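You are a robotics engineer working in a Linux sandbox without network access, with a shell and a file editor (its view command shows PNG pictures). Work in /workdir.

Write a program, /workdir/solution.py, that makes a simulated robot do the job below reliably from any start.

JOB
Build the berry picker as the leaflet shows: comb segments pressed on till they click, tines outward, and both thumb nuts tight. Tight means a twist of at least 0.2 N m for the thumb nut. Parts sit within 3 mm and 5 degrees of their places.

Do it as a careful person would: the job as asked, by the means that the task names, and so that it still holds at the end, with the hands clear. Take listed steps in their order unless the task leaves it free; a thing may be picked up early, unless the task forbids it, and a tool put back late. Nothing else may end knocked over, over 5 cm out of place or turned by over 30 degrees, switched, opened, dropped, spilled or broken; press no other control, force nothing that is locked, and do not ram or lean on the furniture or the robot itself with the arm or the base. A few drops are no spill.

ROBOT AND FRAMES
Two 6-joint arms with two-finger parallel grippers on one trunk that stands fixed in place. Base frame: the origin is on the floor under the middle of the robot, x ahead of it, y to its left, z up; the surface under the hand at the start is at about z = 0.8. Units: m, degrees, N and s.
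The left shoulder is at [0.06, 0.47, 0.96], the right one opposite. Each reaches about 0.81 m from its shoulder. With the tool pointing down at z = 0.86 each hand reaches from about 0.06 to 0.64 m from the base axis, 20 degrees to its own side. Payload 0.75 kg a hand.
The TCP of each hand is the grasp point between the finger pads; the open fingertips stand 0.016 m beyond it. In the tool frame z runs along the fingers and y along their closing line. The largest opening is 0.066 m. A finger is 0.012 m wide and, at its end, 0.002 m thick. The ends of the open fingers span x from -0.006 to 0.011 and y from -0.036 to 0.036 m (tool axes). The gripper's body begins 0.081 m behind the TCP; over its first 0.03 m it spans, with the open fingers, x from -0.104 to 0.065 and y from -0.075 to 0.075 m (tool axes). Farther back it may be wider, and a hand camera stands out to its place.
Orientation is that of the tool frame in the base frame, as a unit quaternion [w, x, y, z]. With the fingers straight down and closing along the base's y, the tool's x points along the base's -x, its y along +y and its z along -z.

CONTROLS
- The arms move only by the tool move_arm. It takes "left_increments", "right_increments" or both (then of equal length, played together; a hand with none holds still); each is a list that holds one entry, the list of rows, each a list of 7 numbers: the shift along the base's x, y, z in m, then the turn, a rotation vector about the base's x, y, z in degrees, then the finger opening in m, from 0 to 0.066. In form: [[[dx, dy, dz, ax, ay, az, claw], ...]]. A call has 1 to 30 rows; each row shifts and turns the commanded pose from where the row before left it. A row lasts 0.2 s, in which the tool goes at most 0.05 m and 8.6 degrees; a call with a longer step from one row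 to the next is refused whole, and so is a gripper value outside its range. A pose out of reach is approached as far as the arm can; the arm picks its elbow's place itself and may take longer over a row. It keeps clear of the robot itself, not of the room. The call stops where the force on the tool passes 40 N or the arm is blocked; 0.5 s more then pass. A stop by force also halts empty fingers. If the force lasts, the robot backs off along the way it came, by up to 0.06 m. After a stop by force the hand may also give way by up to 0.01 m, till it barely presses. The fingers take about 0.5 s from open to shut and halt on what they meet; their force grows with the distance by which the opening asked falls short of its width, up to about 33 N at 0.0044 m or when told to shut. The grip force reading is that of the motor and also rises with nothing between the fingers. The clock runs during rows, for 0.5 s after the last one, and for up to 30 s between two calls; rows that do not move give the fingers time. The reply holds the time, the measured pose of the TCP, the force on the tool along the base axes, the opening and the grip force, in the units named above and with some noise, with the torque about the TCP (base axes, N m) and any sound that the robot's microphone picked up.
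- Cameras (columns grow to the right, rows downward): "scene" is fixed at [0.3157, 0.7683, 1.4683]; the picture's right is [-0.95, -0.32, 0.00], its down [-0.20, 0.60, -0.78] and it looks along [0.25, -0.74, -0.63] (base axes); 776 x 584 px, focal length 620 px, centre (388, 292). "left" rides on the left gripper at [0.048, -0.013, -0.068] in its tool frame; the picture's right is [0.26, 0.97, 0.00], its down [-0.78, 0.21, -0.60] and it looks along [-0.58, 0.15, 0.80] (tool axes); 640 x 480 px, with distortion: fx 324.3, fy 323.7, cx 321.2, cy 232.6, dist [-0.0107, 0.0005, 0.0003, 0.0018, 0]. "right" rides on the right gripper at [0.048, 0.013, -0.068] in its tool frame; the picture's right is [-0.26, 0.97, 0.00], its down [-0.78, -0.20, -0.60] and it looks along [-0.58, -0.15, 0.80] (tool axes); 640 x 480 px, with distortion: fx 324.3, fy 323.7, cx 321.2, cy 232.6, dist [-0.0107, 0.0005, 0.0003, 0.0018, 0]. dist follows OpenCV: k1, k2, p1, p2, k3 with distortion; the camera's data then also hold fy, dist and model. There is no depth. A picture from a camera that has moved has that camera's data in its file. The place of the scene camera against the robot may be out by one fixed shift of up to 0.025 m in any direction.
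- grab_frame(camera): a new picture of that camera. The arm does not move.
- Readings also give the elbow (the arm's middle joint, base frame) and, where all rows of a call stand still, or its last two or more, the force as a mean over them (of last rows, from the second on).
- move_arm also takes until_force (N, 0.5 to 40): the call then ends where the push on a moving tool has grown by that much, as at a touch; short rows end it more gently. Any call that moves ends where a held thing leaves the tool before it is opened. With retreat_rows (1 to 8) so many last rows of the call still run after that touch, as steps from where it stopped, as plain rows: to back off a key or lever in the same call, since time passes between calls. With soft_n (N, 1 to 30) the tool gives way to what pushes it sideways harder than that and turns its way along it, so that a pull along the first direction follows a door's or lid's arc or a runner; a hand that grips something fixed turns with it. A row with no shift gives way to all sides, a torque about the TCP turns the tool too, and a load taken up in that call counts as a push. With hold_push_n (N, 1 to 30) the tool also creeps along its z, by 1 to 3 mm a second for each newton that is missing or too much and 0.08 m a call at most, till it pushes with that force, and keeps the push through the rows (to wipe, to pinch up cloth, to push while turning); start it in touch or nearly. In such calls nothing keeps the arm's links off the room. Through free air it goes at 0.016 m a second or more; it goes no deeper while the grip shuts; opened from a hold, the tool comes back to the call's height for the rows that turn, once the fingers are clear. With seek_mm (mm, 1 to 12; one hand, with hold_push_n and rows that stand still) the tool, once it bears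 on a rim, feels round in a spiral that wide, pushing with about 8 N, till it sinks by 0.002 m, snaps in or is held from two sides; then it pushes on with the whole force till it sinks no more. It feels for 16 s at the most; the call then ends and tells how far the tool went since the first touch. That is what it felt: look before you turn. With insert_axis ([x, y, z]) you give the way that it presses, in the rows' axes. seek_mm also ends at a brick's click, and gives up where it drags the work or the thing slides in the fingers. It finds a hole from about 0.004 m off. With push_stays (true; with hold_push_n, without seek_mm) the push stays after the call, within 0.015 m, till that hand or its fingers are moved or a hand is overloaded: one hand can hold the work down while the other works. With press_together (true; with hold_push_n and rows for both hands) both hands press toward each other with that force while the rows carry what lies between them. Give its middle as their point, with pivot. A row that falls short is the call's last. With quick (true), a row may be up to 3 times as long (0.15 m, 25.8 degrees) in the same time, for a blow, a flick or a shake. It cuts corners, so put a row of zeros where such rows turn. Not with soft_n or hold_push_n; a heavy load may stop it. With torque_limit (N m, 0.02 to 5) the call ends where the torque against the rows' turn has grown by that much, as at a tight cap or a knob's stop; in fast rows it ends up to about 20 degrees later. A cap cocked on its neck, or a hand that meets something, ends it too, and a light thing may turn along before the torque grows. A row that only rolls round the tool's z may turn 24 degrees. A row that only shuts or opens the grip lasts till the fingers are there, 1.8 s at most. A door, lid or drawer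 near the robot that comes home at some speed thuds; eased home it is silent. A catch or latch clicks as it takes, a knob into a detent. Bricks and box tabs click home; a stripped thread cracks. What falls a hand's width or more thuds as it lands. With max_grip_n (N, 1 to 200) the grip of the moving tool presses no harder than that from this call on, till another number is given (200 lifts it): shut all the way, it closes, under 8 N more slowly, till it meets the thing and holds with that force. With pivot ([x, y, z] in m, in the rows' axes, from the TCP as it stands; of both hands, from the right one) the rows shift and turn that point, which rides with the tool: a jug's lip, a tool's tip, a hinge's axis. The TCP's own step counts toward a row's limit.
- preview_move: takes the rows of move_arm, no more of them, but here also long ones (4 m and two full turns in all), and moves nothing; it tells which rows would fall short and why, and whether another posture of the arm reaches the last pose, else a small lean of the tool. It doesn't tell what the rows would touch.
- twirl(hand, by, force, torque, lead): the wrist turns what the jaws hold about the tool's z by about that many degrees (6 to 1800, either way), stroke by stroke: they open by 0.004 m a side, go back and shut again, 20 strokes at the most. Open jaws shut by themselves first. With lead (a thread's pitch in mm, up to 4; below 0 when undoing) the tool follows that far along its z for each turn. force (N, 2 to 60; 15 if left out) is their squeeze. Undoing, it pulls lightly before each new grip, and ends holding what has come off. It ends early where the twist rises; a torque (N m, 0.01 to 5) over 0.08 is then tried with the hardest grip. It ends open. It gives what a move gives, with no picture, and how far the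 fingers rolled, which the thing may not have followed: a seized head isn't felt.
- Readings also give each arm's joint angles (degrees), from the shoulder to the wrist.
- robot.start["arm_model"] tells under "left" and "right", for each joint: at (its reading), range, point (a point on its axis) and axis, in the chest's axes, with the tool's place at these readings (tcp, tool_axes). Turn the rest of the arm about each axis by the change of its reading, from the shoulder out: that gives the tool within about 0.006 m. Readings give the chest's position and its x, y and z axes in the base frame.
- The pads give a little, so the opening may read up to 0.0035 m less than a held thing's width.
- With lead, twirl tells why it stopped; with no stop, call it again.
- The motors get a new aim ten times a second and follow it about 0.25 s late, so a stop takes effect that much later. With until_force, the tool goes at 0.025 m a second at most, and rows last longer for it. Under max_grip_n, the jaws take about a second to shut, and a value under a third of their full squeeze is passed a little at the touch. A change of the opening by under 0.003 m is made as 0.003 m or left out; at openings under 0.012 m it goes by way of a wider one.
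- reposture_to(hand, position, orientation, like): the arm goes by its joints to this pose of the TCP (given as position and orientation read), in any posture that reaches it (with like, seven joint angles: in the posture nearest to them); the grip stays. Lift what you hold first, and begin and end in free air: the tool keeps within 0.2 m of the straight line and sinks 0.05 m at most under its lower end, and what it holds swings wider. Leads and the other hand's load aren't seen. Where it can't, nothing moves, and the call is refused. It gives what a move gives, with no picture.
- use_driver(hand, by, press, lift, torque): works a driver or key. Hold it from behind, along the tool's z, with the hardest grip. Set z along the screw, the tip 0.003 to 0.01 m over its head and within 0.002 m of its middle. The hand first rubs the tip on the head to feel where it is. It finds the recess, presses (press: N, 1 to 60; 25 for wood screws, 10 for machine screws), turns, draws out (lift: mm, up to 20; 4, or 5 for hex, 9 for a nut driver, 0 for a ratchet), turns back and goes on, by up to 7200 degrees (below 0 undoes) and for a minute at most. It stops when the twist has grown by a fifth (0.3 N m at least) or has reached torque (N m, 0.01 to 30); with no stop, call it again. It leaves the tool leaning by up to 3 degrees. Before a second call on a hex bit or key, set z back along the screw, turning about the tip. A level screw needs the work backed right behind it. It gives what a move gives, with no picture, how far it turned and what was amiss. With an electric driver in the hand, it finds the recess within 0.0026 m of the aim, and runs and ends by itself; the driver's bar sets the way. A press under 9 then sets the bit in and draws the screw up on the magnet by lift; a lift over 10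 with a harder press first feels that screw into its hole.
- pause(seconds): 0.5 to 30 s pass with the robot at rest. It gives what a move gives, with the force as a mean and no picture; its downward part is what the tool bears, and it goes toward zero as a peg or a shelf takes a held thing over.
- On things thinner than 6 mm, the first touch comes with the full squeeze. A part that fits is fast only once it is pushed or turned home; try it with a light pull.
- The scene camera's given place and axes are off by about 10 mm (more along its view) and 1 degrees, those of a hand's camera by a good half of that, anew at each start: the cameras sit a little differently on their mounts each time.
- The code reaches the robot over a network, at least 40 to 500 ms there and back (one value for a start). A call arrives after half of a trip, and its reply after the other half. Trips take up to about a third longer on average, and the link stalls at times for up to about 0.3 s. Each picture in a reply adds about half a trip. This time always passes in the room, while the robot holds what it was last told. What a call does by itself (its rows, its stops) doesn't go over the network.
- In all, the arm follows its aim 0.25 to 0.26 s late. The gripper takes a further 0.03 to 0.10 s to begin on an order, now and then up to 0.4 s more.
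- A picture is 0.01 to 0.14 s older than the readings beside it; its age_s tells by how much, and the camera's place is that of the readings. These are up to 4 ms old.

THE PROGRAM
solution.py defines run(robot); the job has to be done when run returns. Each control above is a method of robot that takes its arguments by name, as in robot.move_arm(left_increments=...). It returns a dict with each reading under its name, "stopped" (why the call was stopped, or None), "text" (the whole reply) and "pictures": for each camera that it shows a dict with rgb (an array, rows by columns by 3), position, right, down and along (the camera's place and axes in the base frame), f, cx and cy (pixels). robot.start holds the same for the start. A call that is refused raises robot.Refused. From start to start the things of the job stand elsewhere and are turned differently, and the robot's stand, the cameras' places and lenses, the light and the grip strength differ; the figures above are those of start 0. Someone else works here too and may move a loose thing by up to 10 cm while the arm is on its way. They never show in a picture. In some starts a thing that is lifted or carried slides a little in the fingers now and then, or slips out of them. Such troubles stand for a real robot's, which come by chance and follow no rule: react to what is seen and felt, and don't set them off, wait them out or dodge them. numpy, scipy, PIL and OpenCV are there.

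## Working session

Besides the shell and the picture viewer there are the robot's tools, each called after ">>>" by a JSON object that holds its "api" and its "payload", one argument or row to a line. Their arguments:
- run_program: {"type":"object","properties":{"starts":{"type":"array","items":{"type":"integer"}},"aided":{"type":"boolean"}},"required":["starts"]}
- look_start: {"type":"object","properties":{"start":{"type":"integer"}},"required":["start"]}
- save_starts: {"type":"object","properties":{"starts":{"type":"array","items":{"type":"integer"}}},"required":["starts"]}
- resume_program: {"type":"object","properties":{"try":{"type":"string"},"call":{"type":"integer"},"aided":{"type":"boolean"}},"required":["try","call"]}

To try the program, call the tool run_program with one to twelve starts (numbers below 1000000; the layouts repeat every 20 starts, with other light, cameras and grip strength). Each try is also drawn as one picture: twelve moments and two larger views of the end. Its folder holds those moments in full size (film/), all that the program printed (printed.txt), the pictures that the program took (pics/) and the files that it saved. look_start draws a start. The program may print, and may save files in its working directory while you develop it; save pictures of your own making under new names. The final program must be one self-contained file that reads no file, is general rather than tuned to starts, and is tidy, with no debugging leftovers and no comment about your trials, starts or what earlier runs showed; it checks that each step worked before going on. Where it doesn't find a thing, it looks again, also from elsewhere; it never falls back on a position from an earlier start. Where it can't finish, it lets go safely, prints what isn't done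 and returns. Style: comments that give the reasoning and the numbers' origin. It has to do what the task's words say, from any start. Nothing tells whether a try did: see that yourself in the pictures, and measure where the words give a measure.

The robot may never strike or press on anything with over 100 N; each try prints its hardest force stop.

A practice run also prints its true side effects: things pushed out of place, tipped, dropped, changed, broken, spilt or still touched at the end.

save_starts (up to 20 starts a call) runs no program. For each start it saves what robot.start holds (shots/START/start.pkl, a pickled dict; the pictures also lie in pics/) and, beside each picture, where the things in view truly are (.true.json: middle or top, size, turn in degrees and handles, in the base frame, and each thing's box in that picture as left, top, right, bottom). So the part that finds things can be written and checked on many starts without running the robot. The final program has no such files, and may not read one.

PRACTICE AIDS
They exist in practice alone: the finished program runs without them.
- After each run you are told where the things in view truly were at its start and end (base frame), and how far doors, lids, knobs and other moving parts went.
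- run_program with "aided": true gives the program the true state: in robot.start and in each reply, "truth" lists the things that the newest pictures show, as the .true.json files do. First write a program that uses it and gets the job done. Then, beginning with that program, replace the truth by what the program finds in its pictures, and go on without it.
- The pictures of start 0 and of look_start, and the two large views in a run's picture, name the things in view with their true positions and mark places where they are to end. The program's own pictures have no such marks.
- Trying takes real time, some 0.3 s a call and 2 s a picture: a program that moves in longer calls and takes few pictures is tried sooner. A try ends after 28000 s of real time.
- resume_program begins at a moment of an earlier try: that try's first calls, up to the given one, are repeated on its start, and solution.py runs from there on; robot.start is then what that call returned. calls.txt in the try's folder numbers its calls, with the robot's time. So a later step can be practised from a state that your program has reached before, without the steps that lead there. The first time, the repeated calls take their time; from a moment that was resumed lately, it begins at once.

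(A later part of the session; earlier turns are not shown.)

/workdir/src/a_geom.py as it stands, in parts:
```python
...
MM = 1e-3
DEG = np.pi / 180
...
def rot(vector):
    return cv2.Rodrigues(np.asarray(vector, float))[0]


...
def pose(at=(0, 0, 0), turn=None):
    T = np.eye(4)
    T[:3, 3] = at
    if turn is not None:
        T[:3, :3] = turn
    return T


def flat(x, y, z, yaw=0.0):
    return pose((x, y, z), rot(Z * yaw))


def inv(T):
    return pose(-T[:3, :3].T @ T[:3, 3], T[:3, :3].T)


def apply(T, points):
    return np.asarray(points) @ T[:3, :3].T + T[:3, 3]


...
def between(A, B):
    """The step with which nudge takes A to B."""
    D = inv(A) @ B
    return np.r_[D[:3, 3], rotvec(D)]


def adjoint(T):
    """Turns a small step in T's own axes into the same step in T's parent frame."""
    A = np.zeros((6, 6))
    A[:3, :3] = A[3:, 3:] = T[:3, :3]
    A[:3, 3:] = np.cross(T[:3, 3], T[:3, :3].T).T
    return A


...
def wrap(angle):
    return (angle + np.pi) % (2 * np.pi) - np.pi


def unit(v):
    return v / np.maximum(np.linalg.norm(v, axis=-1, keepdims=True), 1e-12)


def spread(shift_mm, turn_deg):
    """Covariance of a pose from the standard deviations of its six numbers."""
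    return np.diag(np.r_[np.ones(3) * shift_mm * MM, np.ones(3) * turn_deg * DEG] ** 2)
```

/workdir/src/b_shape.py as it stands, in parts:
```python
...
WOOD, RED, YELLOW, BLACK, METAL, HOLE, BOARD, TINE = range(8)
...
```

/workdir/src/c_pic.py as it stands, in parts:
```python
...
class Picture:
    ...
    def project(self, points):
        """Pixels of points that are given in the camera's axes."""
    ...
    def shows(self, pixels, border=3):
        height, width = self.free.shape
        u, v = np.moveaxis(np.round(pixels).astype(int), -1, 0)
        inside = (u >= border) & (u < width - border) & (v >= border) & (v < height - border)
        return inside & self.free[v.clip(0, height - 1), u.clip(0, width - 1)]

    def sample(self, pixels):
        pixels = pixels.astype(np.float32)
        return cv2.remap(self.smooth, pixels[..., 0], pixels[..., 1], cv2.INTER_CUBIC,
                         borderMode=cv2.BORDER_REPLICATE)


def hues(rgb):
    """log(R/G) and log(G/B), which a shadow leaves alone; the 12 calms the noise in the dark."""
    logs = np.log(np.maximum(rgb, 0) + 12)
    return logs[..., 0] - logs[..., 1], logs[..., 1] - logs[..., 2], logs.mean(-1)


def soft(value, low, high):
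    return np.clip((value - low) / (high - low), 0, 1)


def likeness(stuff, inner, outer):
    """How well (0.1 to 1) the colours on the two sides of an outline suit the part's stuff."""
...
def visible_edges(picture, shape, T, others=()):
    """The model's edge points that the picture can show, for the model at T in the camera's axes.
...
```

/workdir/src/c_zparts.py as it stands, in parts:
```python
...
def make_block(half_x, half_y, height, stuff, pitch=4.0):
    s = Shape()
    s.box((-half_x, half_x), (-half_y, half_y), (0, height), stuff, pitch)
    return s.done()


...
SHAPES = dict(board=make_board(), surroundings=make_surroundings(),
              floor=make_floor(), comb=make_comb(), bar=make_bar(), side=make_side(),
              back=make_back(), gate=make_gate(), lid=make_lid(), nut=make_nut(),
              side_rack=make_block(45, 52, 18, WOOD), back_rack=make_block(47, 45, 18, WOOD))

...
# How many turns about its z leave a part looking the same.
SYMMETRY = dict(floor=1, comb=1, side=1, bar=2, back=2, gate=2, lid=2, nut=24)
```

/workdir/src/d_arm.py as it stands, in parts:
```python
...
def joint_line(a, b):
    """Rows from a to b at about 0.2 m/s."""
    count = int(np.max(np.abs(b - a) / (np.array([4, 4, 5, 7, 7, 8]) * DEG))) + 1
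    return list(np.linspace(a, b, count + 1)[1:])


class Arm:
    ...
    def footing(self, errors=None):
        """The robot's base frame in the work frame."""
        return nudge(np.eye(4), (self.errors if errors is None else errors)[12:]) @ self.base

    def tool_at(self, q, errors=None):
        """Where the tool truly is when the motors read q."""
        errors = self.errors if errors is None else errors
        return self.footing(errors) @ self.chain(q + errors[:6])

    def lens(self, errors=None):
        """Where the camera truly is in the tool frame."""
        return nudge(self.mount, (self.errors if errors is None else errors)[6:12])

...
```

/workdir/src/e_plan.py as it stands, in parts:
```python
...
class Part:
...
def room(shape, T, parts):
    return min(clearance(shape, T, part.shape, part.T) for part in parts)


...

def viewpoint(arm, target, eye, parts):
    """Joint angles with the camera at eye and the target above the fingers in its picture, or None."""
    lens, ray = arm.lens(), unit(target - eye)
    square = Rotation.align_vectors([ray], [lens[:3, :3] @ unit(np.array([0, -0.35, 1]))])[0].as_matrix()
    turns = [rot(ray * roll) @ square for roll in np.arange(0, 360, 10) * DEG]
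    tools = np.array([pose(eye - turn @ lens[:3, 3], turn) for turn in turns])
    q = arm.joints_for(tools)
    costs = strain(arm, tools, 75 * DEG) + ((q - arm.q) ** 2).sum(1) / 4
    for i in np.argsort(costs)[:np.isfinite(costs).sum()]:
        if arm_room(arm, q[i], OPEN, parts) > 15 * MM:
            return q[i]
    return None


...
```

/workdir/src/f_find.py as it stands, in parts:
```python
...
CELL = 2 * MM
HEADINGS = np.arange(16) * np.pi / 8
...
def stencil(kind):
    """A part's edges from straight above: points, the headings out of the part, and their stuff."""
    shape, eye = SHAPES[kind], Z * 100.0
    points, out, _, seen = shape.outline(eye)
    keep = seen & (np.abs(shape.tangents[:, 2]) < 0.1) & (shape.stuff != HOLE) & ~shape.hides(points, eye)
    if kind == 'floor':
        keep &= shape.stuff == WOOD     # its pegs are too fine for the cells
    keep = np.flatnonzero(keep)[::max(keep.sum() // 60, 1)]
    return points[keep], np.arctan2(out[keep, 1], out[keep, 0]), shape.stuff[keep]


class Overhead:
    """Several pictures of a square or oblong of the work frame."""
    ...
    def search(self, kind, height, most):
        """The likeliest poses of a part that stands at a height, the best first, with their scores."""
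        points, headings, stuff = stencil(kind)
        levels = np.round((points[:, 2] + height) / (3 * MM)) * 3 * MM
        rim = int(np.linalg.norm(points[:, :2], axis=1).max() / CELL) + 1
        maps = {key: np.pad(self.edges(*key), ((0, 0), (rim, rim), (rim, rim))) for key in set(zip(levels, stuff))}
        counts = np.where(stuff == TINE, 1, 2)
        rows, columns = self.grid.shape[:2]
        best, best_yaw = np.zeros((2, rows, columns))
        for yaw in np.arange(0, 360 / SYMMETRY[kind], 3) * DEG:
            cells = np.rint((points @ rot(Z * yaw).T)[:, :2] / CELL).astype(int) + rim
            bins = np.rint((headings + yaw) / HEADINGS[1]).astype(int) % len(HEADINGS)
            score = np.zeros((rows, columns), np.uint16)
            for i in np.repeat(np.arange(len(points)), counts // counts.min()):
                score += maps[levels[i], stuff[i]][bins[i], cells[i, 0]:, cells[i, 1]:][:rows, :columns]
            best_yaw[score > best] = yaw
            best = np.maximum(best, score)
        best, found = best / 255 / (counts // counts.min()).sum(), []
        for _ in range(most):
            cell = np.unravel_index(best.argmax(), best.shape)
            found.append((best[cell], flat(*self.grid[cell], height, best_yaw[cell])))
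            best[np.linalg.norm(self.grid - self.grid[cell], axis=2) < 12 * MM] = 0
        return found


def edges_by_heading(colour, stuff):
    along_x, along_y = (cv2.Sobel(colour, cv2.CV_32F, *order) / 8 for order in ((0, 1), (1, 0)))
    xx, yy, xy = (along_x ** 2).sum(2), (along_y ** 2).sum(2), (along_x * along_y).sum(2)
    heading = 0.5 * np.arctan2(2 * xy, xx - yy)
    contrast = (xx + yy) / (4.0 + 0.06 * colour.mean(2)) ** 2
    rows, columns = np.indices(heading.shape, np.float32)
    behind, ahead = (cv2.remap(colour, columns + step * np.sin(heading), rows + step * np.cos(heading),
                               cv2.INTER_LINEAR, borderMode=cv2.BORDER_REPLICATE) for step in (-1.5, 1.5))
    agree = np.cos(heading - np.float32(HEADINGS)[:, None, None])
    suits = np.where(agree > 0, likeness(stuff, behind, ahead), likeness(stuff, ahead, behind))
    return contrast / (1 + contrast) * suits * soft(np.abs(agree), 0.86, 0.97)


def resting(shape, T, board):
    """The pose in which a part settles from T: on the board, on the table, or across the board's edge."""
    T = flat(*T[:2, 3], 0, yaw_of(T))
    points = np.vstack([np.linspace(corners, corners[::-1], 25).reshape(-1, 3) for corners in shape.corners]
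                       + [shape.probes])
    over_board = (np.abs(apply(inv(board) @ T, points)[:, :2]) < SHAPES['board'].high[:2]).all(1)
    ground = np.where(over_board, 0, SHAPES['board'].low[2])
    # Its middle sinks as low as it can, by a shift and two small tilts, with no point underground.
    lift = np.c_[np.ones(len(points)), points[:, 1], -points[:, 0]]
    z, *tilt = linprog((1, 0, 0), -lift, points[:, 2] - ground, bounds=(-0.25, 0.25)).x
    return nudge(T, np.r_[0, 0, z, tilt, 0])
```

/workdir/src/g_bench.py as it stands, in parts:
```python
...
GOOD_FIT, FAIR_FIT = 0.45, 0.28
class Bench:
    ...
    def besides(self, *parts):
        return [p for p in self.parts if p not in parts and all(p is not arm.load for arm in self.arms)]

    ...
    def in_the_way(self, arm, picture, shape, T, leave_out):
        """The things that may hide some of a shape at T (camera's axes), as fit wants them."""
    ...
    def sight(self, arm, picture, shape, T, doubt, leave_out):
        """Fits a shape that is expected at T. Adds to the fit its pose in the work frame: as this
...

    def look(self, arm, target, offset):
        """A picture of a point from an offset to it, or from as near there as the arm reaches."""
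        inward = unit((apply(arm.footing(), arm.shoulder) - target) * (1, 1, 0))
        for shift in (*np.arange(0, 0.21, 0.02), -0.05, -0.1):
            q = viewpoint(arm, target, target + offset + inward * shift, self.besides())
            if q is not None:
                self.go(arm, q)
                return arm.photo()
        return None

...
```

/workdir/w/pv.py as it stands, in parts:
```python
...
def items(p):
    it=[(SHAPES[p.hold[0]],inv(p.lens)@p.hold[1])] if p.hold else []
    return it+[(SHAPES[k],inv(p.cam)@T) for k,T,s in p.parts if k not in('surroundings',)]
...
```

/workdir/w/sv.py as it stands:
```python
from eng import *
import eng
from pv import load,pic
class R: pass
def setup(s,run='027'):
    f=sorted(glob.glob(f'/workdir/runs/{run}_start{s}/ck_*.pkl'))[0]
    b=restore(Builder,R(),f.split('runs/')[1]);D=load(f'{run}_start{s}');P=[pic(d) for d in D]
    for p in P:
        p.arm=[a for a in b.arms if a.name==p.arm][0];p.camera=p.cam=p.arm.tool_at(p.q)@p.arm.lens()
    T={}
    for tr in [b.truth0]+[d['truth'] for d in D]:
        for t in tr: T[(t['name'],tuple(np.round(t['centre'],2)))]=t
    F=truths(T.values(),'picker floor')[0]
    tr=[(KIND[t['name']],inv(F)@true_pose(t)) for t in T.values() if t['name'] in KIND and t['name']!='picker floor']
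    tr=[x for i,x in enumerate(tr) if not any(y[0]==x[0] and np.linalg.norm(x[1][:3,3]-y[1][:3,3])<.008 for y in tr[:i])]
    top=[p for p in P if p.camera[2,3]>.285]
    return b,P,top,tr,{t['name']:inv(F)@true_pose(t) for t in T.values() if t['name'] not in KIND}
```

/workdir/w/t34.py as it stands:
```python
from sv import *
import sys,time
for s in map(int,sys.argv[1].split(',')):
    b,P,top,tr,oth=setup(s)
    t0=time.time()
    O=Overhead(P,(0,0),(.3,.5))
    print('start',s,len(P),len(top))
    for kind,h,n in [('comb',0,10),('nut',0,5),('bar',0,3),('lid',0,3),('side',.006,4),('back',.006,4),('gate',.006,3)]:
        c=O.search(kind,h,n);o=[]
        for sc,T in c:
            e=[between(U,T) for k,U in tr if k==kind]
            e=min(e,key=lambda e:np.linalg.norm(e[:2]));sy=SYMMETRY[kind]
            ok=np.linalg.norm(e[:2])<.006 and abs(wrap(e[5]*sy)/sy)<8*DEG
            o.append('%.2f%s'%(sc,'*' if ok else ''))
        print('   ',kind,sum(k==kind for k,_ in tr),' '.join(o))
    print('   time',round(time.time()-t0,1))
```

View /workdir/w/a.png

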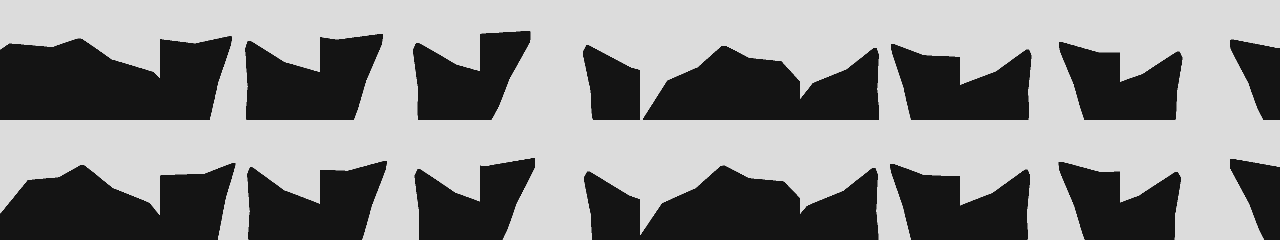

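```bash
cd /workdir && python - <<'EOF'
s=open('src/f_find.py').read()
old=s[s.index("        counts = np.where(stuff == TINE"):s.index("        for _ in range(most):")]
new='''        # Each of the outline's four sides has to be there, or any long edge would pass for a part.
        sides = np.where(stuff == TINE, 4, np.rint(headings / (np.pi / 2)) % 4)
        sides = [np.flatnonzero(sides == side) for side in np.unique(sides)]
        rows, columns = self.grid.shape[:2]
        best, best_yaw = np.zeros((2, rows, columns), np.float32)
        for yaw in np.arange(0, 360 / SYMMETRY[kind], 3) * DEG:
            cells = np.rint((points @ rot(Z * yaw).T)[:, :2] / CELL).astype(int) + rim
            bins = np.rint((headings + yaw) / HEADINGS[1]).astype(int) % len(HEADINGS)
            score = np.ones((rows, columns), np.float32)
            for side in sides:
                total = np.zeros((rows, columns), np.uint16)
                for i in side:
                    total += maps[levels[i], stuff[i]][bins[i], cells[i, 0]:, cells[i, 1]:][:rows, :columns]
                score *= total * np.float32(0.9 / 255 / len(side)) + np.float32(0.1)
            best_yaw[score > best] = yaw
            best = np.maximum(best, score)
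        best, found = best ** (1 / len(sides)), []
'''
s=s.replace(old,new)
open('src/f_find.py','w').write(s)
EOF
cd w; sed -i "s/('back',.006,4)/('back',.006,6)/; s/('side',.006,4)/('side',.006,6)/; s/('comb',0,10)/('comb',0,14)/" t34.py
cat > both.sh <<'EOF'
#!/bin/bash
(OMP_NUM_THREADS=1 python $1 20,21,23,24,25,27 $2 > o1.txt 2>&1 &  OMP_NUM_THREADS=1 python $1 28,29,31,32,34,35 $2 > o2.txt 2>&1; wait; cat o1.txt o2.txt)
EOF
chmod +x both.sh; ./both.sh t34.py | grep -v start | sort -s -k1,1
```

```text
    back 1 0.48 0.36 0.32 0.32 0.30 0.30
    back 1 0.34* 0.32 0.31 0.30 0.29 0.28
    back 1 0.61* 0.50 0.38 0.36 0.35 0.35
    back 1 0.53* 0.44 0.40 0.36 0.35 0.33
    back 1 0.46* 0.42 0.41 0.37 0.35 0.35
    back 1 0.44 0.38* 0.35 0.32 0.31 0.31
    back 1 0.63* 0.47 0.42 0.37 0.37 0.35
    back 1 0.63* 0.45 0.41 0.34 0.33 0.33
    back 1 0.52* 0.41 0.36 0.34 0.33 0.32
    back 1 0.52* 0.37 0.32 0.32 0.31 0.30
    back 1 0.56* 0.46 0.38 0.33 0.32 0.29
    back 1 0.48* 0.35 0.32 0.29 0.27 0.27
    bar 1 0.85* 0.60 0.50
    bar 1 0.87* 0.61 0.56
    bar 1 0.89* 0.60 0.55
    bar 1 0.84* 0.62 0.61
    bar 1 0.80* 0.52 0.51
    bar 1 0.59 0.55 0.55
    bar 1 0.71* 0.68 0.61
    bar 1 0.91* 0.65 0.61
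    bar 1 0.87* 0.62 0.58
    bar 1 0.82* 0.56 0.53
    bar 1 0.90* 0.58 0.58
    bar 1 0.88* 0.54 0.53
    comb 6 0.50* 0.50* 0.49* 0.49 0.48* 0.46 0.46 0.46* 0.45* 0.45 0.42 0.42 0.41 0.41
    comb 6 0.55 0.52* 0.50 0.49 0.49* 0.47* 0.47 0.46* 0.46 0.44* 0.44 0.43 0.42* 0.41
    comb 6 0.52* 0.51 0.49* 0.47 0.47 0.47 0.46* 0.46* 0.45 0.45 0.44 0.44* 0.43 0.43
    comb 6 0.48 0.47 0.46 0.46 0.46* 0.45 0.45* 0.45 0.44* 0.44 0.43 0.43* 0.42 0.42
    comb 6 0.60* 0.52* 0.49* 0.48* 0.47 0.47 0.47 0.46* 0.44 0.43 0.42 0.42 0.42 0.42
    comb 6 0.50* 0.47* 0.47 0.46* 0.46 0.45* 0.43 0.43 0.43 0.42 0.42 0.42* 0.41 0.41
    comb 6 0.52* 0.49* 0.48* 0.46 0.46 0.45* 0.44 0.44 0.43 0.43 0.43 0.43 0.43* 0.42
    comb 6 0.55 0.51 0.51* 0.49 0.48* 0.46 0.46 0.46 0.46 0.46 0.46 0.45* 0.43 0.43*
    comb 6 0.58* 0.53* 0.48* 0.48* 0.47 0.46 0.44 0.44 0.44 0.44 0.43* 0.43 0.43 0.42
    comb 6 0.65 0.52 0.51* 0.50* 0.49 0.48* 0.45* 0.45 0.45 0.44 0.43 0.43* 0.43 0.42
    comb 6 0.50* 0.50* 0.48 0.46 0.46* 0.45 0.45 0.45* 0.45 0.45 0.44* 0.44 0.44* 0.44
    comb 6 0.55 0.49 0.48* 0.47* 0.47* 0.46* 0.45* 0.44 0.44 0.43 0.43* 0.43 0.43 0.41
    gate 1 0.88* 0.82 0.80
    gate 1 0.95* 0.88 0.87
    gate 1 0.75* 0.68 0.66
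    gate 1 0.73* 0.67 0.65
    gate 1 0.91 0.89* 0.89
    gate 1 0.86* 0.79 0.78
    gate 1 0.82* 0.75 0.74
    gate 1 0.71* 0.65 0.62
    gate 1 0.66* 0.65 0.61
    gate 1 0.86* 0.80 0.80
    gate 1 0.77* 0.69 0.69
    gate 1 0.78* 0.75 0.71
    lid 1 0.63* 0.37 0.36
    lid 1 0.75* 0.36 0.35
    lid 1 0.69* 0.38 0.38
    lid 1 0.67* 0.36 0.34
    lid 1 0.66* 0.37 0.35
    lid 1 0.67* 0.37 0.35
    lid 1 0.65* 0.39 0.38
    lid 1 0.74* 0.35 0.35
    lid 1 0.58* 0.35 0.34
    lid 1 0.49* 0.35 0.31
    lid 1 0.55* 0.35 0.33
    lid 1 0.71* 0.40 0.37
    nut 2 0.84* 0.77* 0.47 0.40 0.31
    nut 2 0.89* 0.84* 0.34 0.33 0.31
    nut 2 0.93* 0.89* 0.32 0.30 0.30
    nut 2 0.85* 0.82* 0.54 0.33 0.32
    nut 2 0.90* 0.82* 0.32 0.28 0.28
    nut 2 0.87* 0.79* 0.41 0.38 0.37
    nut 2 0.93* 0.85* 0.32 0.31 0.30
    nut 2 0.90* 0.85* 0.52 0.31 0.31
    nut 2 0.89* 0.88* 0.45 0.40 0.32
    nut 2 0.92* 0.88* 0.42 0.30 0.29
    nut 2 0.95* 0.93* 0.32 0.31 0.30
    nut 2 0.85* 0.83* 0.36 0.32 0.31
    side 2 0.57* 0.38 0.38* 0.34 0.31 0.29
    side 2 0.39* 0.29 0.29 0.29 0.28 0.27*
    side 2 0.57* 0.49* 0.41 0.41 0.39 0.37
    side 2 0.51* 0.37 0.37 0.36 0.36 0.35
    side 2 0.52* 0.49* 0.39 0.35 0.35 0.35
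    side 2 0.55* 0.41* 0.41 0.34 0.33 0.31
    side 2 0.57* 0.42 0.42 0.41* 0.40 0.38
    side 2 0.54* 0.44 0.43 0.40 0.39* 0.37
    side 2 0.50* 0.44* 0.36 0.35 0.33 0.32
    side 2 0.43* 0.34 0.33 0.33* 0.30 0.30
    side 2 0.42 0.41 0.38 0.36* 0.35* 0.35
    side 2 0.40* 0.38* 0.32 0.31 0.30 0.29
   time 13.5
   time 13.3
   time 12.9
   time 12.8
   time 12.4
   time 13.0
   time 13.9
   time 13.4
   time 13.0
   time 12.9
   time 13.1
   time 13.8
```

```bash
cd /workdir/w && cat > t37.py <<'EOF'
from sv import *
import sys,time
for s in map(int,sys.argv[1].split(',')):
    b,P,top,tr,oth=setup(s)
    for arm in b.arms:
        B=[];C=[];Tb=[]
        for p in P:
            if p.arm is not arm: continue
            def get(pts):
                l=apply(inv(p.camera),pts);px=p.project(l);ok=p.shows(px,6)&(l[:,2]>.03)&((p.camera[2,3])/np.linalg.norm(l,axis=1)>.45)
                return p.sample(px[ok][None])[0] if ok.any() else np.zeros((0,3))
            B.append(get(np.array([(x,y,0) for x in np.arange(-.18,.22,.01) for y in np.arange(-.16,.16,.01) if max(abs(x),abs(y))>.1])))
            C.append(get(np.array([apply(T,(x,y,.018)) for k,T in tr if k=='comb' for x in(-.004,.004) for y in (-.003,.003)])))
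            Tb.append(get(np.array([(x,y,-.015) for x in np.arange(-.18,.1,.01) for y in (-.41,-.4,.395)])))
        def f(c):
            u,v,l=hues(np.vstack(c));g=(v-u)/2
            return 'g %s l %s'%(np.percentile(g,[5,25,50,95]),np.percentile(l,[5,50,95]).round(1)) if len(g) else ''
        print(s,arm.name[0],'board',f(B),'| comb',f(C),'| table',f(Tb))
EOF
./both.sh t37.py
```

```text
20 l board g [0.06 0.13 0.14 0.16] l [4.4 4.7 4.8] | comb g [-0.01  0.    0.01  0.02] l [3.9 4.4 5. ] | table g [-0.    0.01  0.01  0.03] l [4.4 5.3 5.4]
20 r board g [0.06 0.12 0.13 0.16] l [4.2 4.8 5.1] | comb g [-0.02 -0.    0.    0.02] l [3.9 4.6 4.8] | table g [0.   0.   0.01 0.01] l [5.5 5.5 5.6]
21 l board g [0.05 0.12 0.13 0.15] l [4.6 5.  5.1] | comb g [0.   0.   0.01 0.02] l [4.6 4.8 5.1] | table g [0.   0.   0.01 0.02] l [5.  5.6 5.6]
21 r board g [0.05 0.1  0.11 0.14] l [4.3 4.8 4.9] | comb g [-0.01 -0.01 -0.    0.01] l [4.3 4.5 5. ] | table g [0.   0.01 0.01 0.02] l [5.4 5.5 5.5]
23 l board g [0.04 0.08 0.1  0.13] l [4.5 4.8 5.1] | comb g [-0.03 -0.02 -0.01  0.  ] l [4.2 4.6 5. ] | table g [-0.    0.    0.01  0.02] l [5.3 5.4 5.6]
23 r board g [0.04 0.08 0.1  0.13] l [4.4 4.8 5. ] | comb g [-0.02 -0.02 -0.01  0.01] l [4.3 4.5 5.3] | table g [-0.    0.    0.    0.01] l [5.5 5.5 5.6]
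24 l board g [0.03 0.1  0.12 0.14] l [4.6 5.  5.2] | comb g [-0.02 -0.02 -0.01  0.  ] l [4.3 4.7 5.3] | table g [-0.    0.    0.01  0.02] l [4.7 5.5 5.6]
24 r board g [0.02 0.09 0.11 0.14] l [4.2 4.9 5.2] | comb g [-0.03 -0.02 -0.02  0.01] l [4.4 4.6 4.7] | table g [-0.01 -0.   -0.    0.01] l [4.7 5.5 5.6]
25 l board g [0.05 0.12 0.14 0.16] l [4.5 5.  5.2] | comb g [-0.01  0.    0.01  0.02] l [4.1 4.6 5. ] | table g [0.   0.01 0.01 0.03] l [4.1 5.3 5.4]
25 r board g [0.04 0.1  0.11 0.14] l [4.4 4.8 5.1] | comb g [-0.02 -0.01 -0.01  0.02] l [3.8 4.4 4.9] | table g [0.   0.   0.   0.01] l [5.4 5.4 5.4]
27 l board g [0.12 0.16 0.17 0.19] l [4.5 4.9 5.1] | comb g [0.02 0.03 0.04 0.05] l [3.9 4.5 5.2] | table g [0.03 0.03 0.04 0.05] l [4.6 5.5 5.5]
27 r board g [0.08 0.12 0.13 0.18] l [4.2 4.9 5.1] | comb g [-0.01 -0.    0.01  0.03] l [3.7 4.5 4.6] | table g [0.01 0.02 0.02 0.04] l [5.3 5.5 5.6]
28 l board g [0.03 0.09 0.11 0.13] l [4.3 4.7 5. ] | comb g [-0.02 -0.01 -0.01  0.  ] l [4.1 4.6 5.1] | table g [-0.    0.    0.    0.01] l [4.7 5.4 5.5]
28 r board g [0.06 0.11 0.12 0.14] l [4.4 4.8 5. ] | comb g [-0.01 -0.    0.    0.04] l [4.4 4.5 4.7] | table g [0.   0.01 0.01 0.07] l [4.8 5.5 5.6]
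29 l board g [0.07 0.13 0.14 0.16] l [4.4 4.9 5.1] | comb g [-0.01 -0.    0.01  0.01] l [4.1 4.7 5.3] | table g [0.   0.01 0.01 0.03] l [4.6 5.4 5.5]
29 r board g [0.08 0.12 0.13 0.17] l [4.2 4.8 5.1] | comb g [-0.    0.    0.01  0.04] l [4.3 4.6 4.6] | table g [0.01 0.01 0.02 0.02] l [4.6 5.5 5.5]
31 l board g [0.07 0.12 0.12 0.14] l [4.7 5.1 5.2] | comb g [-0.02 -0.01 -0.01  0.  ] l [4.1 4.6 5.2] | table g [-0.01  0.    0.01  0.02] l [4.5 5.6 5.6]
31 r board g [0.03 0.09 0.1  0.12] l [4.2 5.  5.1] | comb g [-0.04 -0.04 -0.03 -0.03] l [4.5 4.6 4.6] | table g [-0.02 -0.01  0.    0.02] l [5.5 5.5 5.6]
32 l board g [0.06 0.12 0.12 0.14] l [4.7 5.1 5.2] | comb g [-0.02 -0.02 -0.01  0.  ] l [3.9 4.7 5.2] | table g [-0.    0.    0.    0.01] l [4.5 5.5 5.6]
32 r board g [0.02 0.09 0.1  0.12] l [3.9 4.8 5.1] | comb g [-0.02 -0.02 -0.01  0.01] l [4.4 4.5 4.5] | table g [-0.3   0.    0.01  0.09] l [3.8 5.4 5.5]
34 l board g [0.07 0.12 0.13 0.15] l [4.6 5.  5.1] | comb g [-0.01 -0.    0.    0.01] l [4.4 4.7 5.3] | table g [-0.    0.    0.    0.01] l [4.8 5.6 5.6]
34 r board g [0.06 0.11 0.12 0.14] l [4.3 4.8 5. ] | comb g [-0.01 -0.    0.    0.03] l [4.4 4.5 4.5] | table g [-0.4   0.01  0.01  0.09] l [4.4 5.3 5.5]
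35 l board g [0.02 0.1  0.12 0.14] l [4.2 4.8 5. ] | comb g [-0.02 -0.01 -0.01  0.  ] l [4.  4.5 5.2] | table g [-0.01 -0.    0.    0.02] l [4.6 5.3 5.4]
35 r board g [0.01 0.1  0.12 0.14] l [4.3 4.8 5.3] | comb g [-0.01 -0.    0.    0.02] l [3.9 4.5 4.6] | table g [0.   0.01 0.01 0.02] l [5.5 5.6 5.6]
```

```bash
cd /workdir && python - <<'EOF'
s=open('src/f_find.py').read()
old=s[s.index("def edges_by_heading"):s.index("def resting")]
new='''def edges_by_heading(colour, stuff):
    u, v, light = hues(colour)
    if stuff == BLACK:      # a comb's head is about as bright as the board, but grey instead of green
        green = (v - u) / 2
        board = np.clip(np.percentile(green, 75), 0.09, 0.2)
        filled = soft(np.abs(green + 0.125 - board), 0.06, 0.025) * soft(light, 5.4, 5.15) * soft(np.abs(u), 0.25, 0.15)
    elif stuff == RED:      # a wall's top often borders on its own flank
        filled = soft(u, 0.35, 0.55)
    along_x, along_y = (cv2.Sobel(colour, cv2.CV_32F, *order) / 8 for order in ((0, 1), (1, 0)))
    xx, yy, xy = (along_x ** 2).sum(2), (along_y ** 2).sum(2), (along_x * along_y).sum(2)
    heading = 0.5 * np.arctan2(2 * xy, xx - yy)
    contrast = (xx + yy) / (4.0 + 0.06 * colour.mean(2)) ** 2
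    rows, columns = np.indices(heading.shape, np.float32)

    def beside(image):
        return (cv2.remap(image, columns + step * np.sin(heading), rows + step * np.cos(heading),
                          cv2.INTER_LINEAR, borderMode=cv2.BORDER_REPLICATE) for step in (-1.5, 1.5))
    agree = np.cos(heading - np.float32(HEADINGS)[:, None, None])
    if stuff in (BLACK, RED):
        behind, ahead = beside(np.float32(filled))
        suits = np.where(agree > 0, behind * (1 - 0.4 * ahead), ahead * (1 - 0.4 * behind))
        contrast *= 4
    else:
        behind, ahead = beside(colour)
        suits = np.where(agree > 0, likeness(stuff, behind, ahead), likeness(stuff, ahead, behind))
    return contrast / (1 + contrast) * suits * soft(np.abs(agree), 0.86, 0.97)


'''
s=s.replace(old,new)
open('src/f_find.py','w').write(s)
EOF
cd w; sed -i "s/('nut',0,5),('bar',0,3),('lid',0,3),//; s/,('gate',.006,3)//" t34.py
./both.sh t34.py | grep -v start | sort -s -k1,1
```

```text
    back 1 0.60 0.44* 0.36 0.36 0.30 0.29
    back 1 0.43 0.36* 0.33 0.31 0.30 0.29
    back 1 0.74* 0.59 0.40 0.39 0.39 0.37
    back 1 0.59* 0.50 0.40 0.38 0.38 0.38
    back 1 0.59 0.56 0.50* 0.44 0.41 0.36
    back 1 0.54 0.40* 0.36 0.35 0.35 0.33
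    back 1 0.73* 0.55 0.40 0.38 0.38 0.37
    back 1 0.66* 0.54 0.39 0.36 0.35 0.33
    back 1 0.57 0.45* 0.44 0.43 0.37 0.36
    back 1 0.57* 0.48 0.39 0.32 0.31 0.31
    back 1 0.75* 0.39 0.37 0.32 0.31 0.30
    back 1 0.52* 0.40 0.36 0.32 0.32 0.31
    comb 6 0.65* 0.62* 0.61* 0.61* 0.60* 0.57* 0.38 0.38 0.38 0.37 0.36 0.36 0.36 0.35
    comb 6 0.71* 0.67* 0.65* 0.59* 0.58* 0.57* 0.42 0.41 0.40 0.38 0.35 0.35 0.35 0.34
    comb 6 0.67* 0.63* 0.62* 0.59* 0.57* 0.50* 0.45 0.44 0.42 0.39 0.38 0.37 0.37 0.37
    comb 6 0.61* 0.60* 0.59* 0.56* 0.49* 0.49* 0.44 0.43 0.42 0.41 0.40 0.39 0.38 0.38
    comb 6 0.66* 0.65* 0.59* 0.57* 0.56* 0.40 0.39 0.39 0.39 0.35 0.35 0.35 0.35 0.35
    comb 6 0.67* 0.64* 0.60* 0.57* 0.54* 0.52* 0.42 0.40 0.40 0.39 0.39 0.38 0.38 0.37
    comb 6 0.65* 0.64* 0.60* 0.58* 0.56* 0.55* 0.38 0.38 0.37 0.37 0.35 0.35 0.34 0.34
    comb 6 0.64* 0.63* 0.62* 0.57* 0.47 0.47* 0.46* 0.44 0.40 0.39 0.39 0.39 0.38 0.37
    comb 6 0.66* 0.61* 0.61* 0.56* 0.51* 0.49* 0.46 0.44 0.42 0.41 0.41 0.40 0.40 0.40
    comb 6 0.66* 0.59* 0.58* 0.58* 0.56* 0.50 0.48* 0.40 0.40 0.39 0.39 0.39 0.38 0.38
    comb 6 0.65* 0.64* 0.61* 0.56* 0.54* 0.51* 0.42 0.40 0.38 0.37 0.37 0.37 0.37 0.36
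    comb 6 0.63* 0.59* 0.58* 0.55* 0.53* 0.53* 0.40 0.39 0.39 0.39 0.39 0.38 0.38 0.37
    side 2 0.67* 0.45 0.44 0.37* 0.33 0.32
    side 2 0.47* 0.31 0.30 0.30 0.30 0.30
    side 2 0.66* 0.56* 0.48 0.48 0.44 0.43
    side 2 0.62* 0.44* 0.43 0.43 0.43 0.41
    side 2 0.65* 0.62* 0.44 0.44 0.43 0.42
    side 2 0.60* 0.43* 0.43 0.40 0.34 0.31
    side 2 0.65* 0.49 0.48 0.46* 0.43 0.43
    side 2 0.60* 0.48 0.45 0.41 0.41 0.37*
    side 2 0.62* 0.55* 0.42 0.41 0.37 0.37
    side 2 0.53* 0.43* 0.40 0.37 0.37 0.36
    side 2 0.50 0.49 0.46* 0.41 0.39 0.38*
    side 2 0.50* 0.46* 0.38 0.35 0.35 0.33
   time 5.0
   time 5.1
   time 4.9
   time 5.0
   time 5.0
   time 5.1
   time 5.4
   time 5.2
   time 4.8
   time 5.2
   time 4.9
   time 5.0
```

```bash
cd /workdir && python - <<'EOF'
s=open('src/e_plan.py').read()
s=s.replace('''def viewpoint(arm, target, eye, parts):
    """Joint angles with the camera at eye and the target above the fingers in its picture, or None."""''','''def viewpoint(arm, target, eye, parts, up):
    """Joint angles with the camera at eye and the target in its picture, or None.
    up is how far above the picture's middle, in focal lengths; the fingertips are at about 0.2."""''').replace("np.array([0, -0.35, 1])","np.array([0, -up, 1])")
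open('src/e_plan.py','w').write(s)
s=open('src/g_bench.py').read()
s=s.replace("def look(self, arm, target, offset):","def look(self, arm, target, offset, up=0.35):").replace("inward * shift, self.besides())","inward * shift, self.besides(), up)")
open('src/g_bench.py','w').write(s)
EOF
cd w; cat > t38.py <<'EOF'
from sv import *
import sys
plans={'old':(.3,.35,[(.07,.1),(-.12,.1),(-.12,.32),(.07,.32)]),
'a':(.33,.1,[(.1,.1),(-.1,.1),(-.1,.3),(.1,.27)]),
'b':(.33,.15,[(.08,.12),(-.1,.1),(-.1,.3),(.08,.3)]),
'c':(.35,.15,[(.1,.15),(-.1,.1),(-.08,.3),(.1,.3)]),
'd':(.35,.1,[(.1,.18),(-.1,.12),(-.08,.32),(.08,.3)]),
'e':(.35,.1,[(.1,.2),(-.1,.12),(-.04,.32)]),
}
g=np.array([(x,y,.018) for x in np.arange(-.19,.23,.02) for y in np.arange(-.4,.41,.02)])
r=np.array([(x,s*y,.068) for x in np.arange(.01,.16,.01) for y in np.arange(.18,.32,.01) for s in(-1,1)])
res={k:[] for k in plans}
for s in map(int,sys.argv[1].split(',')):
    b,P,top,tr,oth=setup(s)
    for name,(h,up,L) in plans.items():
        V=[(p,p.camera) for p in P if p not in top];tilts=[];mv=0
        for arm in b.arms:
            p=[p for p in top if p.arm is arm][0];arm.q=[x for x in P if x.arm is arm and x not in top][-1].q
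            for x,y in L:
                target=np.array([x,-arm.sign*y,0]);inward=unit((apply(arm.footing(),arm.shoulder)-target)*(1,1,0))
                for shift in (*np.arange(0,.21,.02),-.05,-.1):
                    q=viewpoint(arm,target,target+Z*h+inward*shift,b.besides(),up)
                    if q is not None: break
                mv+=len(joint_line(arm.q,q));arm.q=q;V.append((p,arm.tool_at(q)@arm.lens()));tilts.append(shift)
        o=[]
        for pts in (g,r):
            n=0
            for p,cam in V:
                l=apply(inv(cam),pts);n=n+(p.shows(p.project(l),12)&(l[:,2]>.03)&((cam[2,3]-pts[:,2])/np.linalg.norm(l,axis=1)>.7))
            o+=[(n>=1).mean(),(n>=2).mean()]
        res[name].append(o+[max(tilts),mv])
for k,v in res.items(): print(k,np.mean(v,0),np.min(v,0))
EOF
./both.sh t38.py
```

```text
old [ 0.89  0.7   0.82  0.54  0.02 70.17] [ 0.88  0.65  0.75  0.36  0.   69.  ]
a [ 0.99  0.9   1.    0.89  0.02 72.  ] [ 0.99  0.88  1.    0.68  0.   71.  ]
b [ 0.99  0.87  1.    0.83  0.01 65.67] [ 0.98  0.85  1.    0.63  0.   64.  ]
c [ 0.99  0.92  1.    0.95  0.01 68.17] [ 0.99  0.89  1.    0.88  0.   65.  ]
d [ 1.    0.92  1.    0.98  0.01 67.  ] [ 0.99  0.9   1.    0.96  0.   65.  ]
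e [ 0.97  0.86  0.99  0.8   0.01 52.  ] [ 0.97  0.83  0.97  0.67  0.   49.  ]
old [ 0.9   0.71  0.84  0.56  0.02 70.67] [ 0.88  0.68  0.75  0.46  0.   69.  ]
a [ 0.99  0.9   1.    0.92  0.02 72.  ] [ 0.98  0.86  1.    0.76  0.   71.  ]
b [ 0.99  0.87  1.    0.91  0.01 67.  ] [ 0.98  0.85  1.    0.76  0.   65.  ]
c [ 0.99  0.92  1.    0.97  0.02 68.83] [ 0.99  0.9   1.    0.88  0.   67.  ]
d [ 1.    0.92  1.    0.99  0.01 68.33] [ 0.99  0.9   1.    0.97  0.   67.  ]
e [ 0.98  0.84  0.99  0.78  0.01 52.83] [ 0.97  0.82  0.96  0.7   0.   52.  ]
```

```bash
cd /workdir && python - <<'EOF'
s=open('src/f_find.py').read()
s=s.replace("(np.abs(shape.tangents[:, 2]) < 0.1)","(np.abs(shape.tangents[:, 2]) < 0.3)")
open('src/f_find.py','w').write(s)
s=open('src/c_zparts.py').read()
s=s.replace("SYMMETRY = dict(floor=1,","SYMMETRY = dict(board=2, floor=1,")
s=s.replace("side_rack=make_block(45, 52, 18, WOOD), back_rack=make_block(47, 45, 18, WOOD))","rack=make_block(45, 22, 18, WOOD), side_rack=make_block(45, 52, 18, WOOD), back_rack=make_block(47, 45, 18, WOOD))")
s+='''# The thin parts come standing in the slots of racks: a slot's pose in the part's frame.
SLOTS = dict(side=flat(10 * MM, 0, -6 * MM), back=flat(0, 0, -6 * MM, np.pi / 2), gate=flat(0, 0, -6 * MM, np.pi / 2))
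'''
open('src/c_zparts.py','w').write(s)
s=open('src/g_bench.py').read()
s+='''

    def confirm(self, pictures, kind, T):
        """Fits a guess in the pictures that show it best. Returns its score and its pose."""
        shape = SHAPES[kind]

        def shown(picture):
            guess = inv(picture.camera) @ T
            others = self.in_the_way(picture.arm, picture, shape, guess, [])
            return len(visible_edges(picture, shape, guess, others)[0]) * (picture.camera[2, 3] / np.linalg.norm(guess[:3, 3]) ** 2)
        views = sorted([(shown(picture), i) for i, picture in enumerate(pictures)], reverse=True)
        views = [pictures[i] for worth, i in views[:3] if worth > 0.4 * views[0][0]]
        scores = []
        for picture, shift, turn in [(p, 3.0, 2.5) for p in views[:1]] + [(p, 0.7, 0.7) for p in views[::-1]]:
            found = self.sight(picture.arm, picture, shape, T, on_level(T, shift, turn), [])
            scores.append(found.score)
            T = found.true if found.score > FAIR_FIT else T
        return np.mean(scores[1:] or [0]), T
'''
open('src/g_bench.py','w').write(s)
s=open('src/a_geom.py').read()
s+='''

def on_level(T, shift_mm, turn_deg):
    """Covariance of the pose T of a thing that may have slid and turned on a level top."""
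    A = adjoint(pose(turn=T[:3, :3].T))
    return A @ spread((shift_mm, shift_mm, 0.2), (0.2, 0.2, turn_deg)) @ A.T
'''
open('src/a_geom.py','w').write(s)
EOF
cd w; cat > t39.py <<'EOF'
from sv import *
import eng
import sys,time
for s in map(int,sys.argv[1].split(',')):
    b,P,top,tr,oth=setup(s);tr.append(('board',flat(.02,0,0)))
    t0=time.time();b.parts=[b.floor]
    O=Overhead(P,(0,0),(.3,.5))
    for kind,hs,n in [('board',[0],2),('side',[.006],8),('back',[.006],6),('gate',[.006],3),('lid',[0],3),('bar',[0,-.012],3),('nut',[0],5),('comb',[0,-.015],9)]:
        c=[x for h in hs for x in O.search(kind,h,n)];o=[];L=[]
        for sc,T in c:
            if kind not in ('board',*SLOTS): T=resting(SHAPES[kind],T,b.board.T)
            f,T=b.confirm(P,kind,T);L.append((f,sc,T))
        for f,sc,T in sorted(L,key=lambda x:-x[0]):
            e=[between(U,T) for k,U in tr if k==kind]
            e=min(e,key=lambda e:np.linalg.norm(e[:2]));sy=SYMMETRY[kind]
            ok=np.linalg.norm(e[:2])<.004 and abs(wrap(e[5]*sy)/sy)<8*DEG
            if kind!='board' and room(SHAPES[kind],T,[p for p in b.parts if p.kind not in('rack','board')])<-3*MM: continue
            o.append('%.2f/%.2f%s'%(f,sc,'*%.1f'%(np.linalg.norm(e[:2])/MM) if ok else ''))
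            if ok:
                b.parts.append(Part(kind,T))
                if kind in SLOTS: b.parts.append(Part('rack',T@SLOTS[kind]))
        print('   ',kind,s,' '.join(o[:9]))
    print('   time',round(time.time()-t0,1))
EOF
./both.sh t39.py | sort -s -k1,1
```

```text
    back 20 0.45/0.44*0.8 0.16/0.60 0.12/0.36 0.12/0.30
    back 21 0.61/0.36*1.3 0.22/0.30 0.16/0.43 0.14/0.29 0.05/0.31
    back 23 0.71/0.74*1.2 0.31/0.39 0.04/0.37
    back 24 0.67/0.40*0.5 0.67/0.59*0.6 0.67/0.38*0.7 0.19/0.38 0.13/0.50
    back 25 0.62/0.50*0.3 0.39/0.56 0.09/0.44 0.00/0.36
    back 27 0.52/0.40*1.4 0.00/0.54
    back 28 0.56/0.40*0.4 0.46/0.73*0.8 0.46/0.38*0.9 0.20/0.38 0.04/0.55 0.01/0.37
    back 29 0.53/0.39*1.1 0.53/0.66*1.1 0.19/0.36 0.18/0.33 0.18/0.54
    back 31 0.67/0.45*1.1 0.22/0.44 0.13/0.37 0.13/0.57 0.01/0.36
    back 32 0.57/0.57*0.6 0.51/0.31*0.8 0.18/0.48 0.10/0.32
    back 34 0.56/0.75*0.9 0.55/0.37*0.9 0.34/0.30 0.25/0.39
    back 35 0.47/0.52*0.7 0.18/0.31 0.14/0.40 0.04/0.32 0.01/0.32
    bar 20 0.61/0.85*1.0 0.61/0.69*1.0 0.26/0.57 0.14/0.60
    bar 21 0.65/0.87*0.4 0.65/0.66*0.4
    bar 23 0.62/0.60*1.0 0.62/0.62*1.1 0.62/0.89*1.1 0.34/0.55 0.14/0.52
    bar 24 0.72/0.84*0.7 0.12/0.61
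    bar 25 0.68/0.59*0.2 0.68/0.80*0.2
    bar 27 0.68/0.62*0.6 0.30/0.53 0.27/0.54 0.16/0.59
    bar 28 0.63/0.71*0.5
    bar 29 0.74/0.62*0.4 0.67/0.91*0.3
    bar 31 0.65/0.63*0.6 0.65/0.87*0.6 0.24/0.56 0.19/0.58 0.18/0.62 0.16/0.55
    bar 32 0.73/0.82*0.4 0.72/0.54*0.4 0.31/0.56 0.30/0.54 0.13/0.49
    bar 34 0.66/0.90*0.4 0.20/0.58 0.18/0.59 0.13/0.58
    bar 35 0.78/0.53*0.3 0.78/0.88*0.4 0.25/0.54 0.24/0.57 0.20/0.56
    board 20 0.60/0.75*0.8 0.19/0.39
    board 21 0.56/0.70*0.3 0.14/0.40
    board 23 0.69/0.81*0.4 0.16/0.44
    board 24 0.40/0.57*0.3 0.09/0.36
    board 25 0.63/0.36*0.5 0.57/0.66*0.2
    board 27 0.59/0.70*3.4 0.13/0.37
    board 28 0.68/0.72*0.3 0.49/0.34
    board 29 0.66/0.72*1.7 0.12/0.40
    board 31 0.55/0.67*0.6 0.13/0.39
    board 32 0.44/0.52 0.26/0.34
    board 34 0.55/0.71*0.2 0.46/0.34
    board 35 0.59/0.76*2.3 0.17/0.38
    comb 20 0.57/0.62*0.7 0.55/0.65*0.9 0.54/0.49*0.9 0.52/0.61*0.6 0.52/0.44*0.6 0.51/0.43*0.6 0.51/0.41*1.1 0.51/0.60*1.2 0.49/0.61*1.3
    comb 21 0.60/0.67*0.3 0.59/0.46*0.5 0.58/0.65*0.5 0.58/0.58*0.4 0.56/0.57*0.7 0.53/0.45*0.3 0.52/0.71*1.1 0.51/0.39*0.4 0.50/0.59*0.4
    comb 23 0.62/0.63*0.7 0.57/0.45*1.2 0.57/0.46*0.5 0.57/0.62*1.2 0.57/0.67*0.3 0.56/0.42*0.7 0.55/0.50*0.6 0.55/0.57*0.6 0.55/0.38*0.8
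    comb 24 0.52/0.61*2.7 0.52/0.42*2.7 0.50/0.40*1.3 0.50/0.49*0.9 0.50/0.49*1.3 0.50/0.56*1.1 0.50/0.42*1.1 0.47/0.59*1.1 0.45/0.39*0.9
    comb 25 0.62/0.66*0.8 0.61/0.40*0.9 0.61/0.53*0.9 0.61/0.37*0.8 0.53/0.42*0.1 0.53/0.56*0.1 0.51/0.57*0.5 0.51/0.59*0.3 0.51/0.45*0.5
    comb 27 0.60/0.67*0.7 0.60/0.41*0.7 0.57/0.57*1.0 0.57/0.42*0.8 0.57/0.64*0.8 0.54/0.54*0.6 0.51/0.60*0.6 0.51/0.51*0.7 0.41/0.52*0.5
    comb 28 0.54/0.60*0.9 0.54/0.38*1.0 0.54/0.46*0.9 0.54/0.65*0.2 0.52/0.47*0.8 0.51/0.55*0.5 0.49/0.42*0.9 0.49/0.58*0.9 0.49/0.64*0.8
    comb 29 0.54/0.63*0.5 0.54/0.50*0.5 0.53/0.47*0.5 0.52/0.46*1.0 0.51/0.57*0.5 0.51/0.40*0.5 0.51/0.62*0.7 0.51/0.51*0.7 0.49/0.64*0.7
    comb 31 0.55/0.61*0.5 0.55/0.45*0.6 0.55/0.66*0.6 0.54/0.46*0.5 0.53/0.56*1.2 0.53/0.52*1.2 0.46/0.51*0.4 0.45/0.61*1.3 0.45/0.48*1.1
    comb 32 0.63/0.43*0.3 0.63/0.59*0.3 0.62/0.58*0.5 0.57/0.40*0.7 0.57/0.56*0.6 0.56/0.58*0.1 0.52/0.48*0.8 0.47/0.66*0.2 0.38/0.50
    comb 34 0.63/0.56*0.3 0.61/0.54*1.4 0.61/0.40*1.4 0.55/0.37*0.5 0.55/0.64*0.5 0.54/0.41*0.4 0.53/0.61*0.5 0.52/0.51*0.6 0.51/0.65*0.5
    comb 35 0.59/0.39*0.6 0.59/0.53*0.6 0.52/0.45*0.2 0.52/0.59*0.2 0.52/0.53*0.3 0.48/0.55*0.4 0.48/0.44*0.4 0.48/0.47*1.0 0.48/0.63*1.0
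    gate 20 0.62/0.34*1.6 0.62/0.74*1.6
    gate 21 0.88/0.40*1.3 0.06/0.37
    gate 23 0.51/0.63*1.8 0.02/0.33
    gate 24 0.47/0.41*1.2 0.11/0.43
    gate 25 0.52/0.80*0.5 0.25/0.52 0.19/0.37
    gate 27 0.65/0.73*0.9 0.63/0.36 0.05/0.39
    gate 28 0.62/0.69*1.3 0.07/0.38 0.05/0.39
    gate 29 0.44/0.70*1.1 0.06/0.36
    gate 31 0.45/0.63*0.8 0.16/0.42
    gate 32 0.58/0.65*2.3 0.20/0.48 0.08/0.51
    gate 34 0.48/0.36*0.9 0.03/0.34
    gate 35 0.46/0.71*1.0 0.38/0.34 0.13/0.38
    lid 20 0.56/0.63*0.9 0.11/0.36 0.09/0.37
    lid 21 0.69/0.35*0.3 0.69/0.75*0.3 0.08/0.36
    lid 23 0.58/0.69*0.8 0.08/0.37 0.08/0.37
    lid 24 0.62/0.67*0.4 0.19/0.35 0.14/0.34
    lid 25 0.61/0.66*0.5 0.18/0.34 0.14/0.37
    lid 27 0.74/0.36*0.6 0.68/0.67*0.8 0.16/0.35
    lid 28 0.69/0.65*0.4 0.07/0.39 0.04/0.37
    lid 29 0.68/0.73*0.7 0.17/0.35 0.05/0.34
    lid 31 0.56/0.58*0.9 0.20/0.34 0.15/0.35
    lid 32 0.57/0.50*0.7 0.14/0.35
    lid 34 0.28/0.55*2.6 0.21/0.35 0.06/0.33
    lid 35 0.66/0.37*0.9 0.65/0.71*0.9 0.07/0.37
    nut 20 0.74/0.77*2.6 0.70/0.84*1.0 0.04/0.40
    nut 21 0.78/0.89*0.6 0.74/0.84*1.5 0.14/0.34 0.09/0.31
    nut 23 0.75/0.89*0.8 0.69/0.93*0.6 0.02/0.30
    nut 24 0.76/0.82*2.3 0.69/0.85*1.7 0.07/0.33 0.06/0.54 0.01/0.32
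    nut 25 0.72/0.90*0.8 0.71/0.82*1.2 0.07/0.32 0.06/0.28
    nut 27 0.77/0.87*1.8 0.76/0.79*1.2 0.12/0.38 0.06/0.37 0.03/0.41
    nut 28 0.72/0.93*1.8 0.70/0.85*1.0 0.11/0.31 0.02/0.30
    nut 29 0.73/0.85*0.8 0.67/0.90*1.8 0.10/0.31 0.07/0.52 0.06/0.31
    nut 31 0.76/0.89*1.9 0.71/0.88*0.6 0.09/0.45
    nut 32 0.79/0.88*0.9 0.75/0.92*1.7 0.27/0.29 0.02/0.42
    nut 34 0.75/0.93*1.1 0.68/0.95*1.4 0.08/0.31 0.06/0.32 0.04/0.30
    nut 35 0.70/0.83*2.6 0.66/0.85*1.1 0.07/0.32 0.02/0.36
    side 20 0.55/0.67*1.2 0.55/0.32*0.3 0.49/0.37*0.7 0.31/0.44 0.25/0.32 0.22/0.45 0.19/0.33
    side 21 0.55/0.29*0.5 0.53/0.47*0.2 0.52/0.30*0.4 0.26/0.31 0.20/0.30 0.17/0.30 0.12/0.30 0.11/0.28
    side 23 0.61/0.66*0.1 0.61/0.56*0.8 0.46/0.48 0.38/0.48 0.35/0.43 0.29/0.40 0.28/0.39 0.24/0.44
    side 24 0.53/0.62*0.4 0.48/0.44*0.1 0.45/0.34 0.45/0.43 0.37/0.41 0.32/0.43 0.27/0.43 0.25/0.38
    side 25 0.59/0.65*1.2 0.57/0.62*0.5 0.42/0.44 0.32/0.41 0.28/0.43 0.26/0.44 0.21/0.40 0.11/0.42
    side 27 0.60/0.60*0.2 0.60/0.34*0.2 0.54/0.43*0.5 0.34/0.40 0.27/0.30 0.26/0.43 0.16/0.30 0.12/0.31
    side 28 0.57/0.65*0.2 0.49/0.46*0.8 0.31/0.49 0.31/0.43 0.26/0.48 0.22/0.38 0.21/0.43 0.19/0.42
    side 29 0.58/0.60*0.4 0.52/0.37*0.9 0.36/0.45 0.30/0.41 0.29/0.48 0.22/0.37 0.22/0.36 0.21/0.41
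    side 31 0.58/0.55*0.7 0.56/0.62*0.5 0.46/0.37 0.34/0.37 0.33/0.41 0.26/0.37 0.25/0.42
    side 32 0.55/0.43*1.7 0.54/0.53*0.5 0.43/0.40 0.35/0.37 0.27/0.36 0.24/0.34 0.16/0.37 0.15/0.34
    side 34 0.53/0.38*0.3 0.52/0.46*0.8 0.40/0.50 0.35/0.41 0.30/0.49 0.24/0.34 0.22/0.39
    side 35 0.47/0.46*0.5 0.46/0.50*0.5 0.32/0.33 0.29/0.35 0.20/0.35 0.17/0.31 0.06/0.31
   time 27.4
   time 27.6
   time 26.6
   time 26.7
   time 26.0
   time 25.8
   time 26.5
   time 27.2
   time 26.7
   time 25.7
   time 25.9
   time 25.7
```

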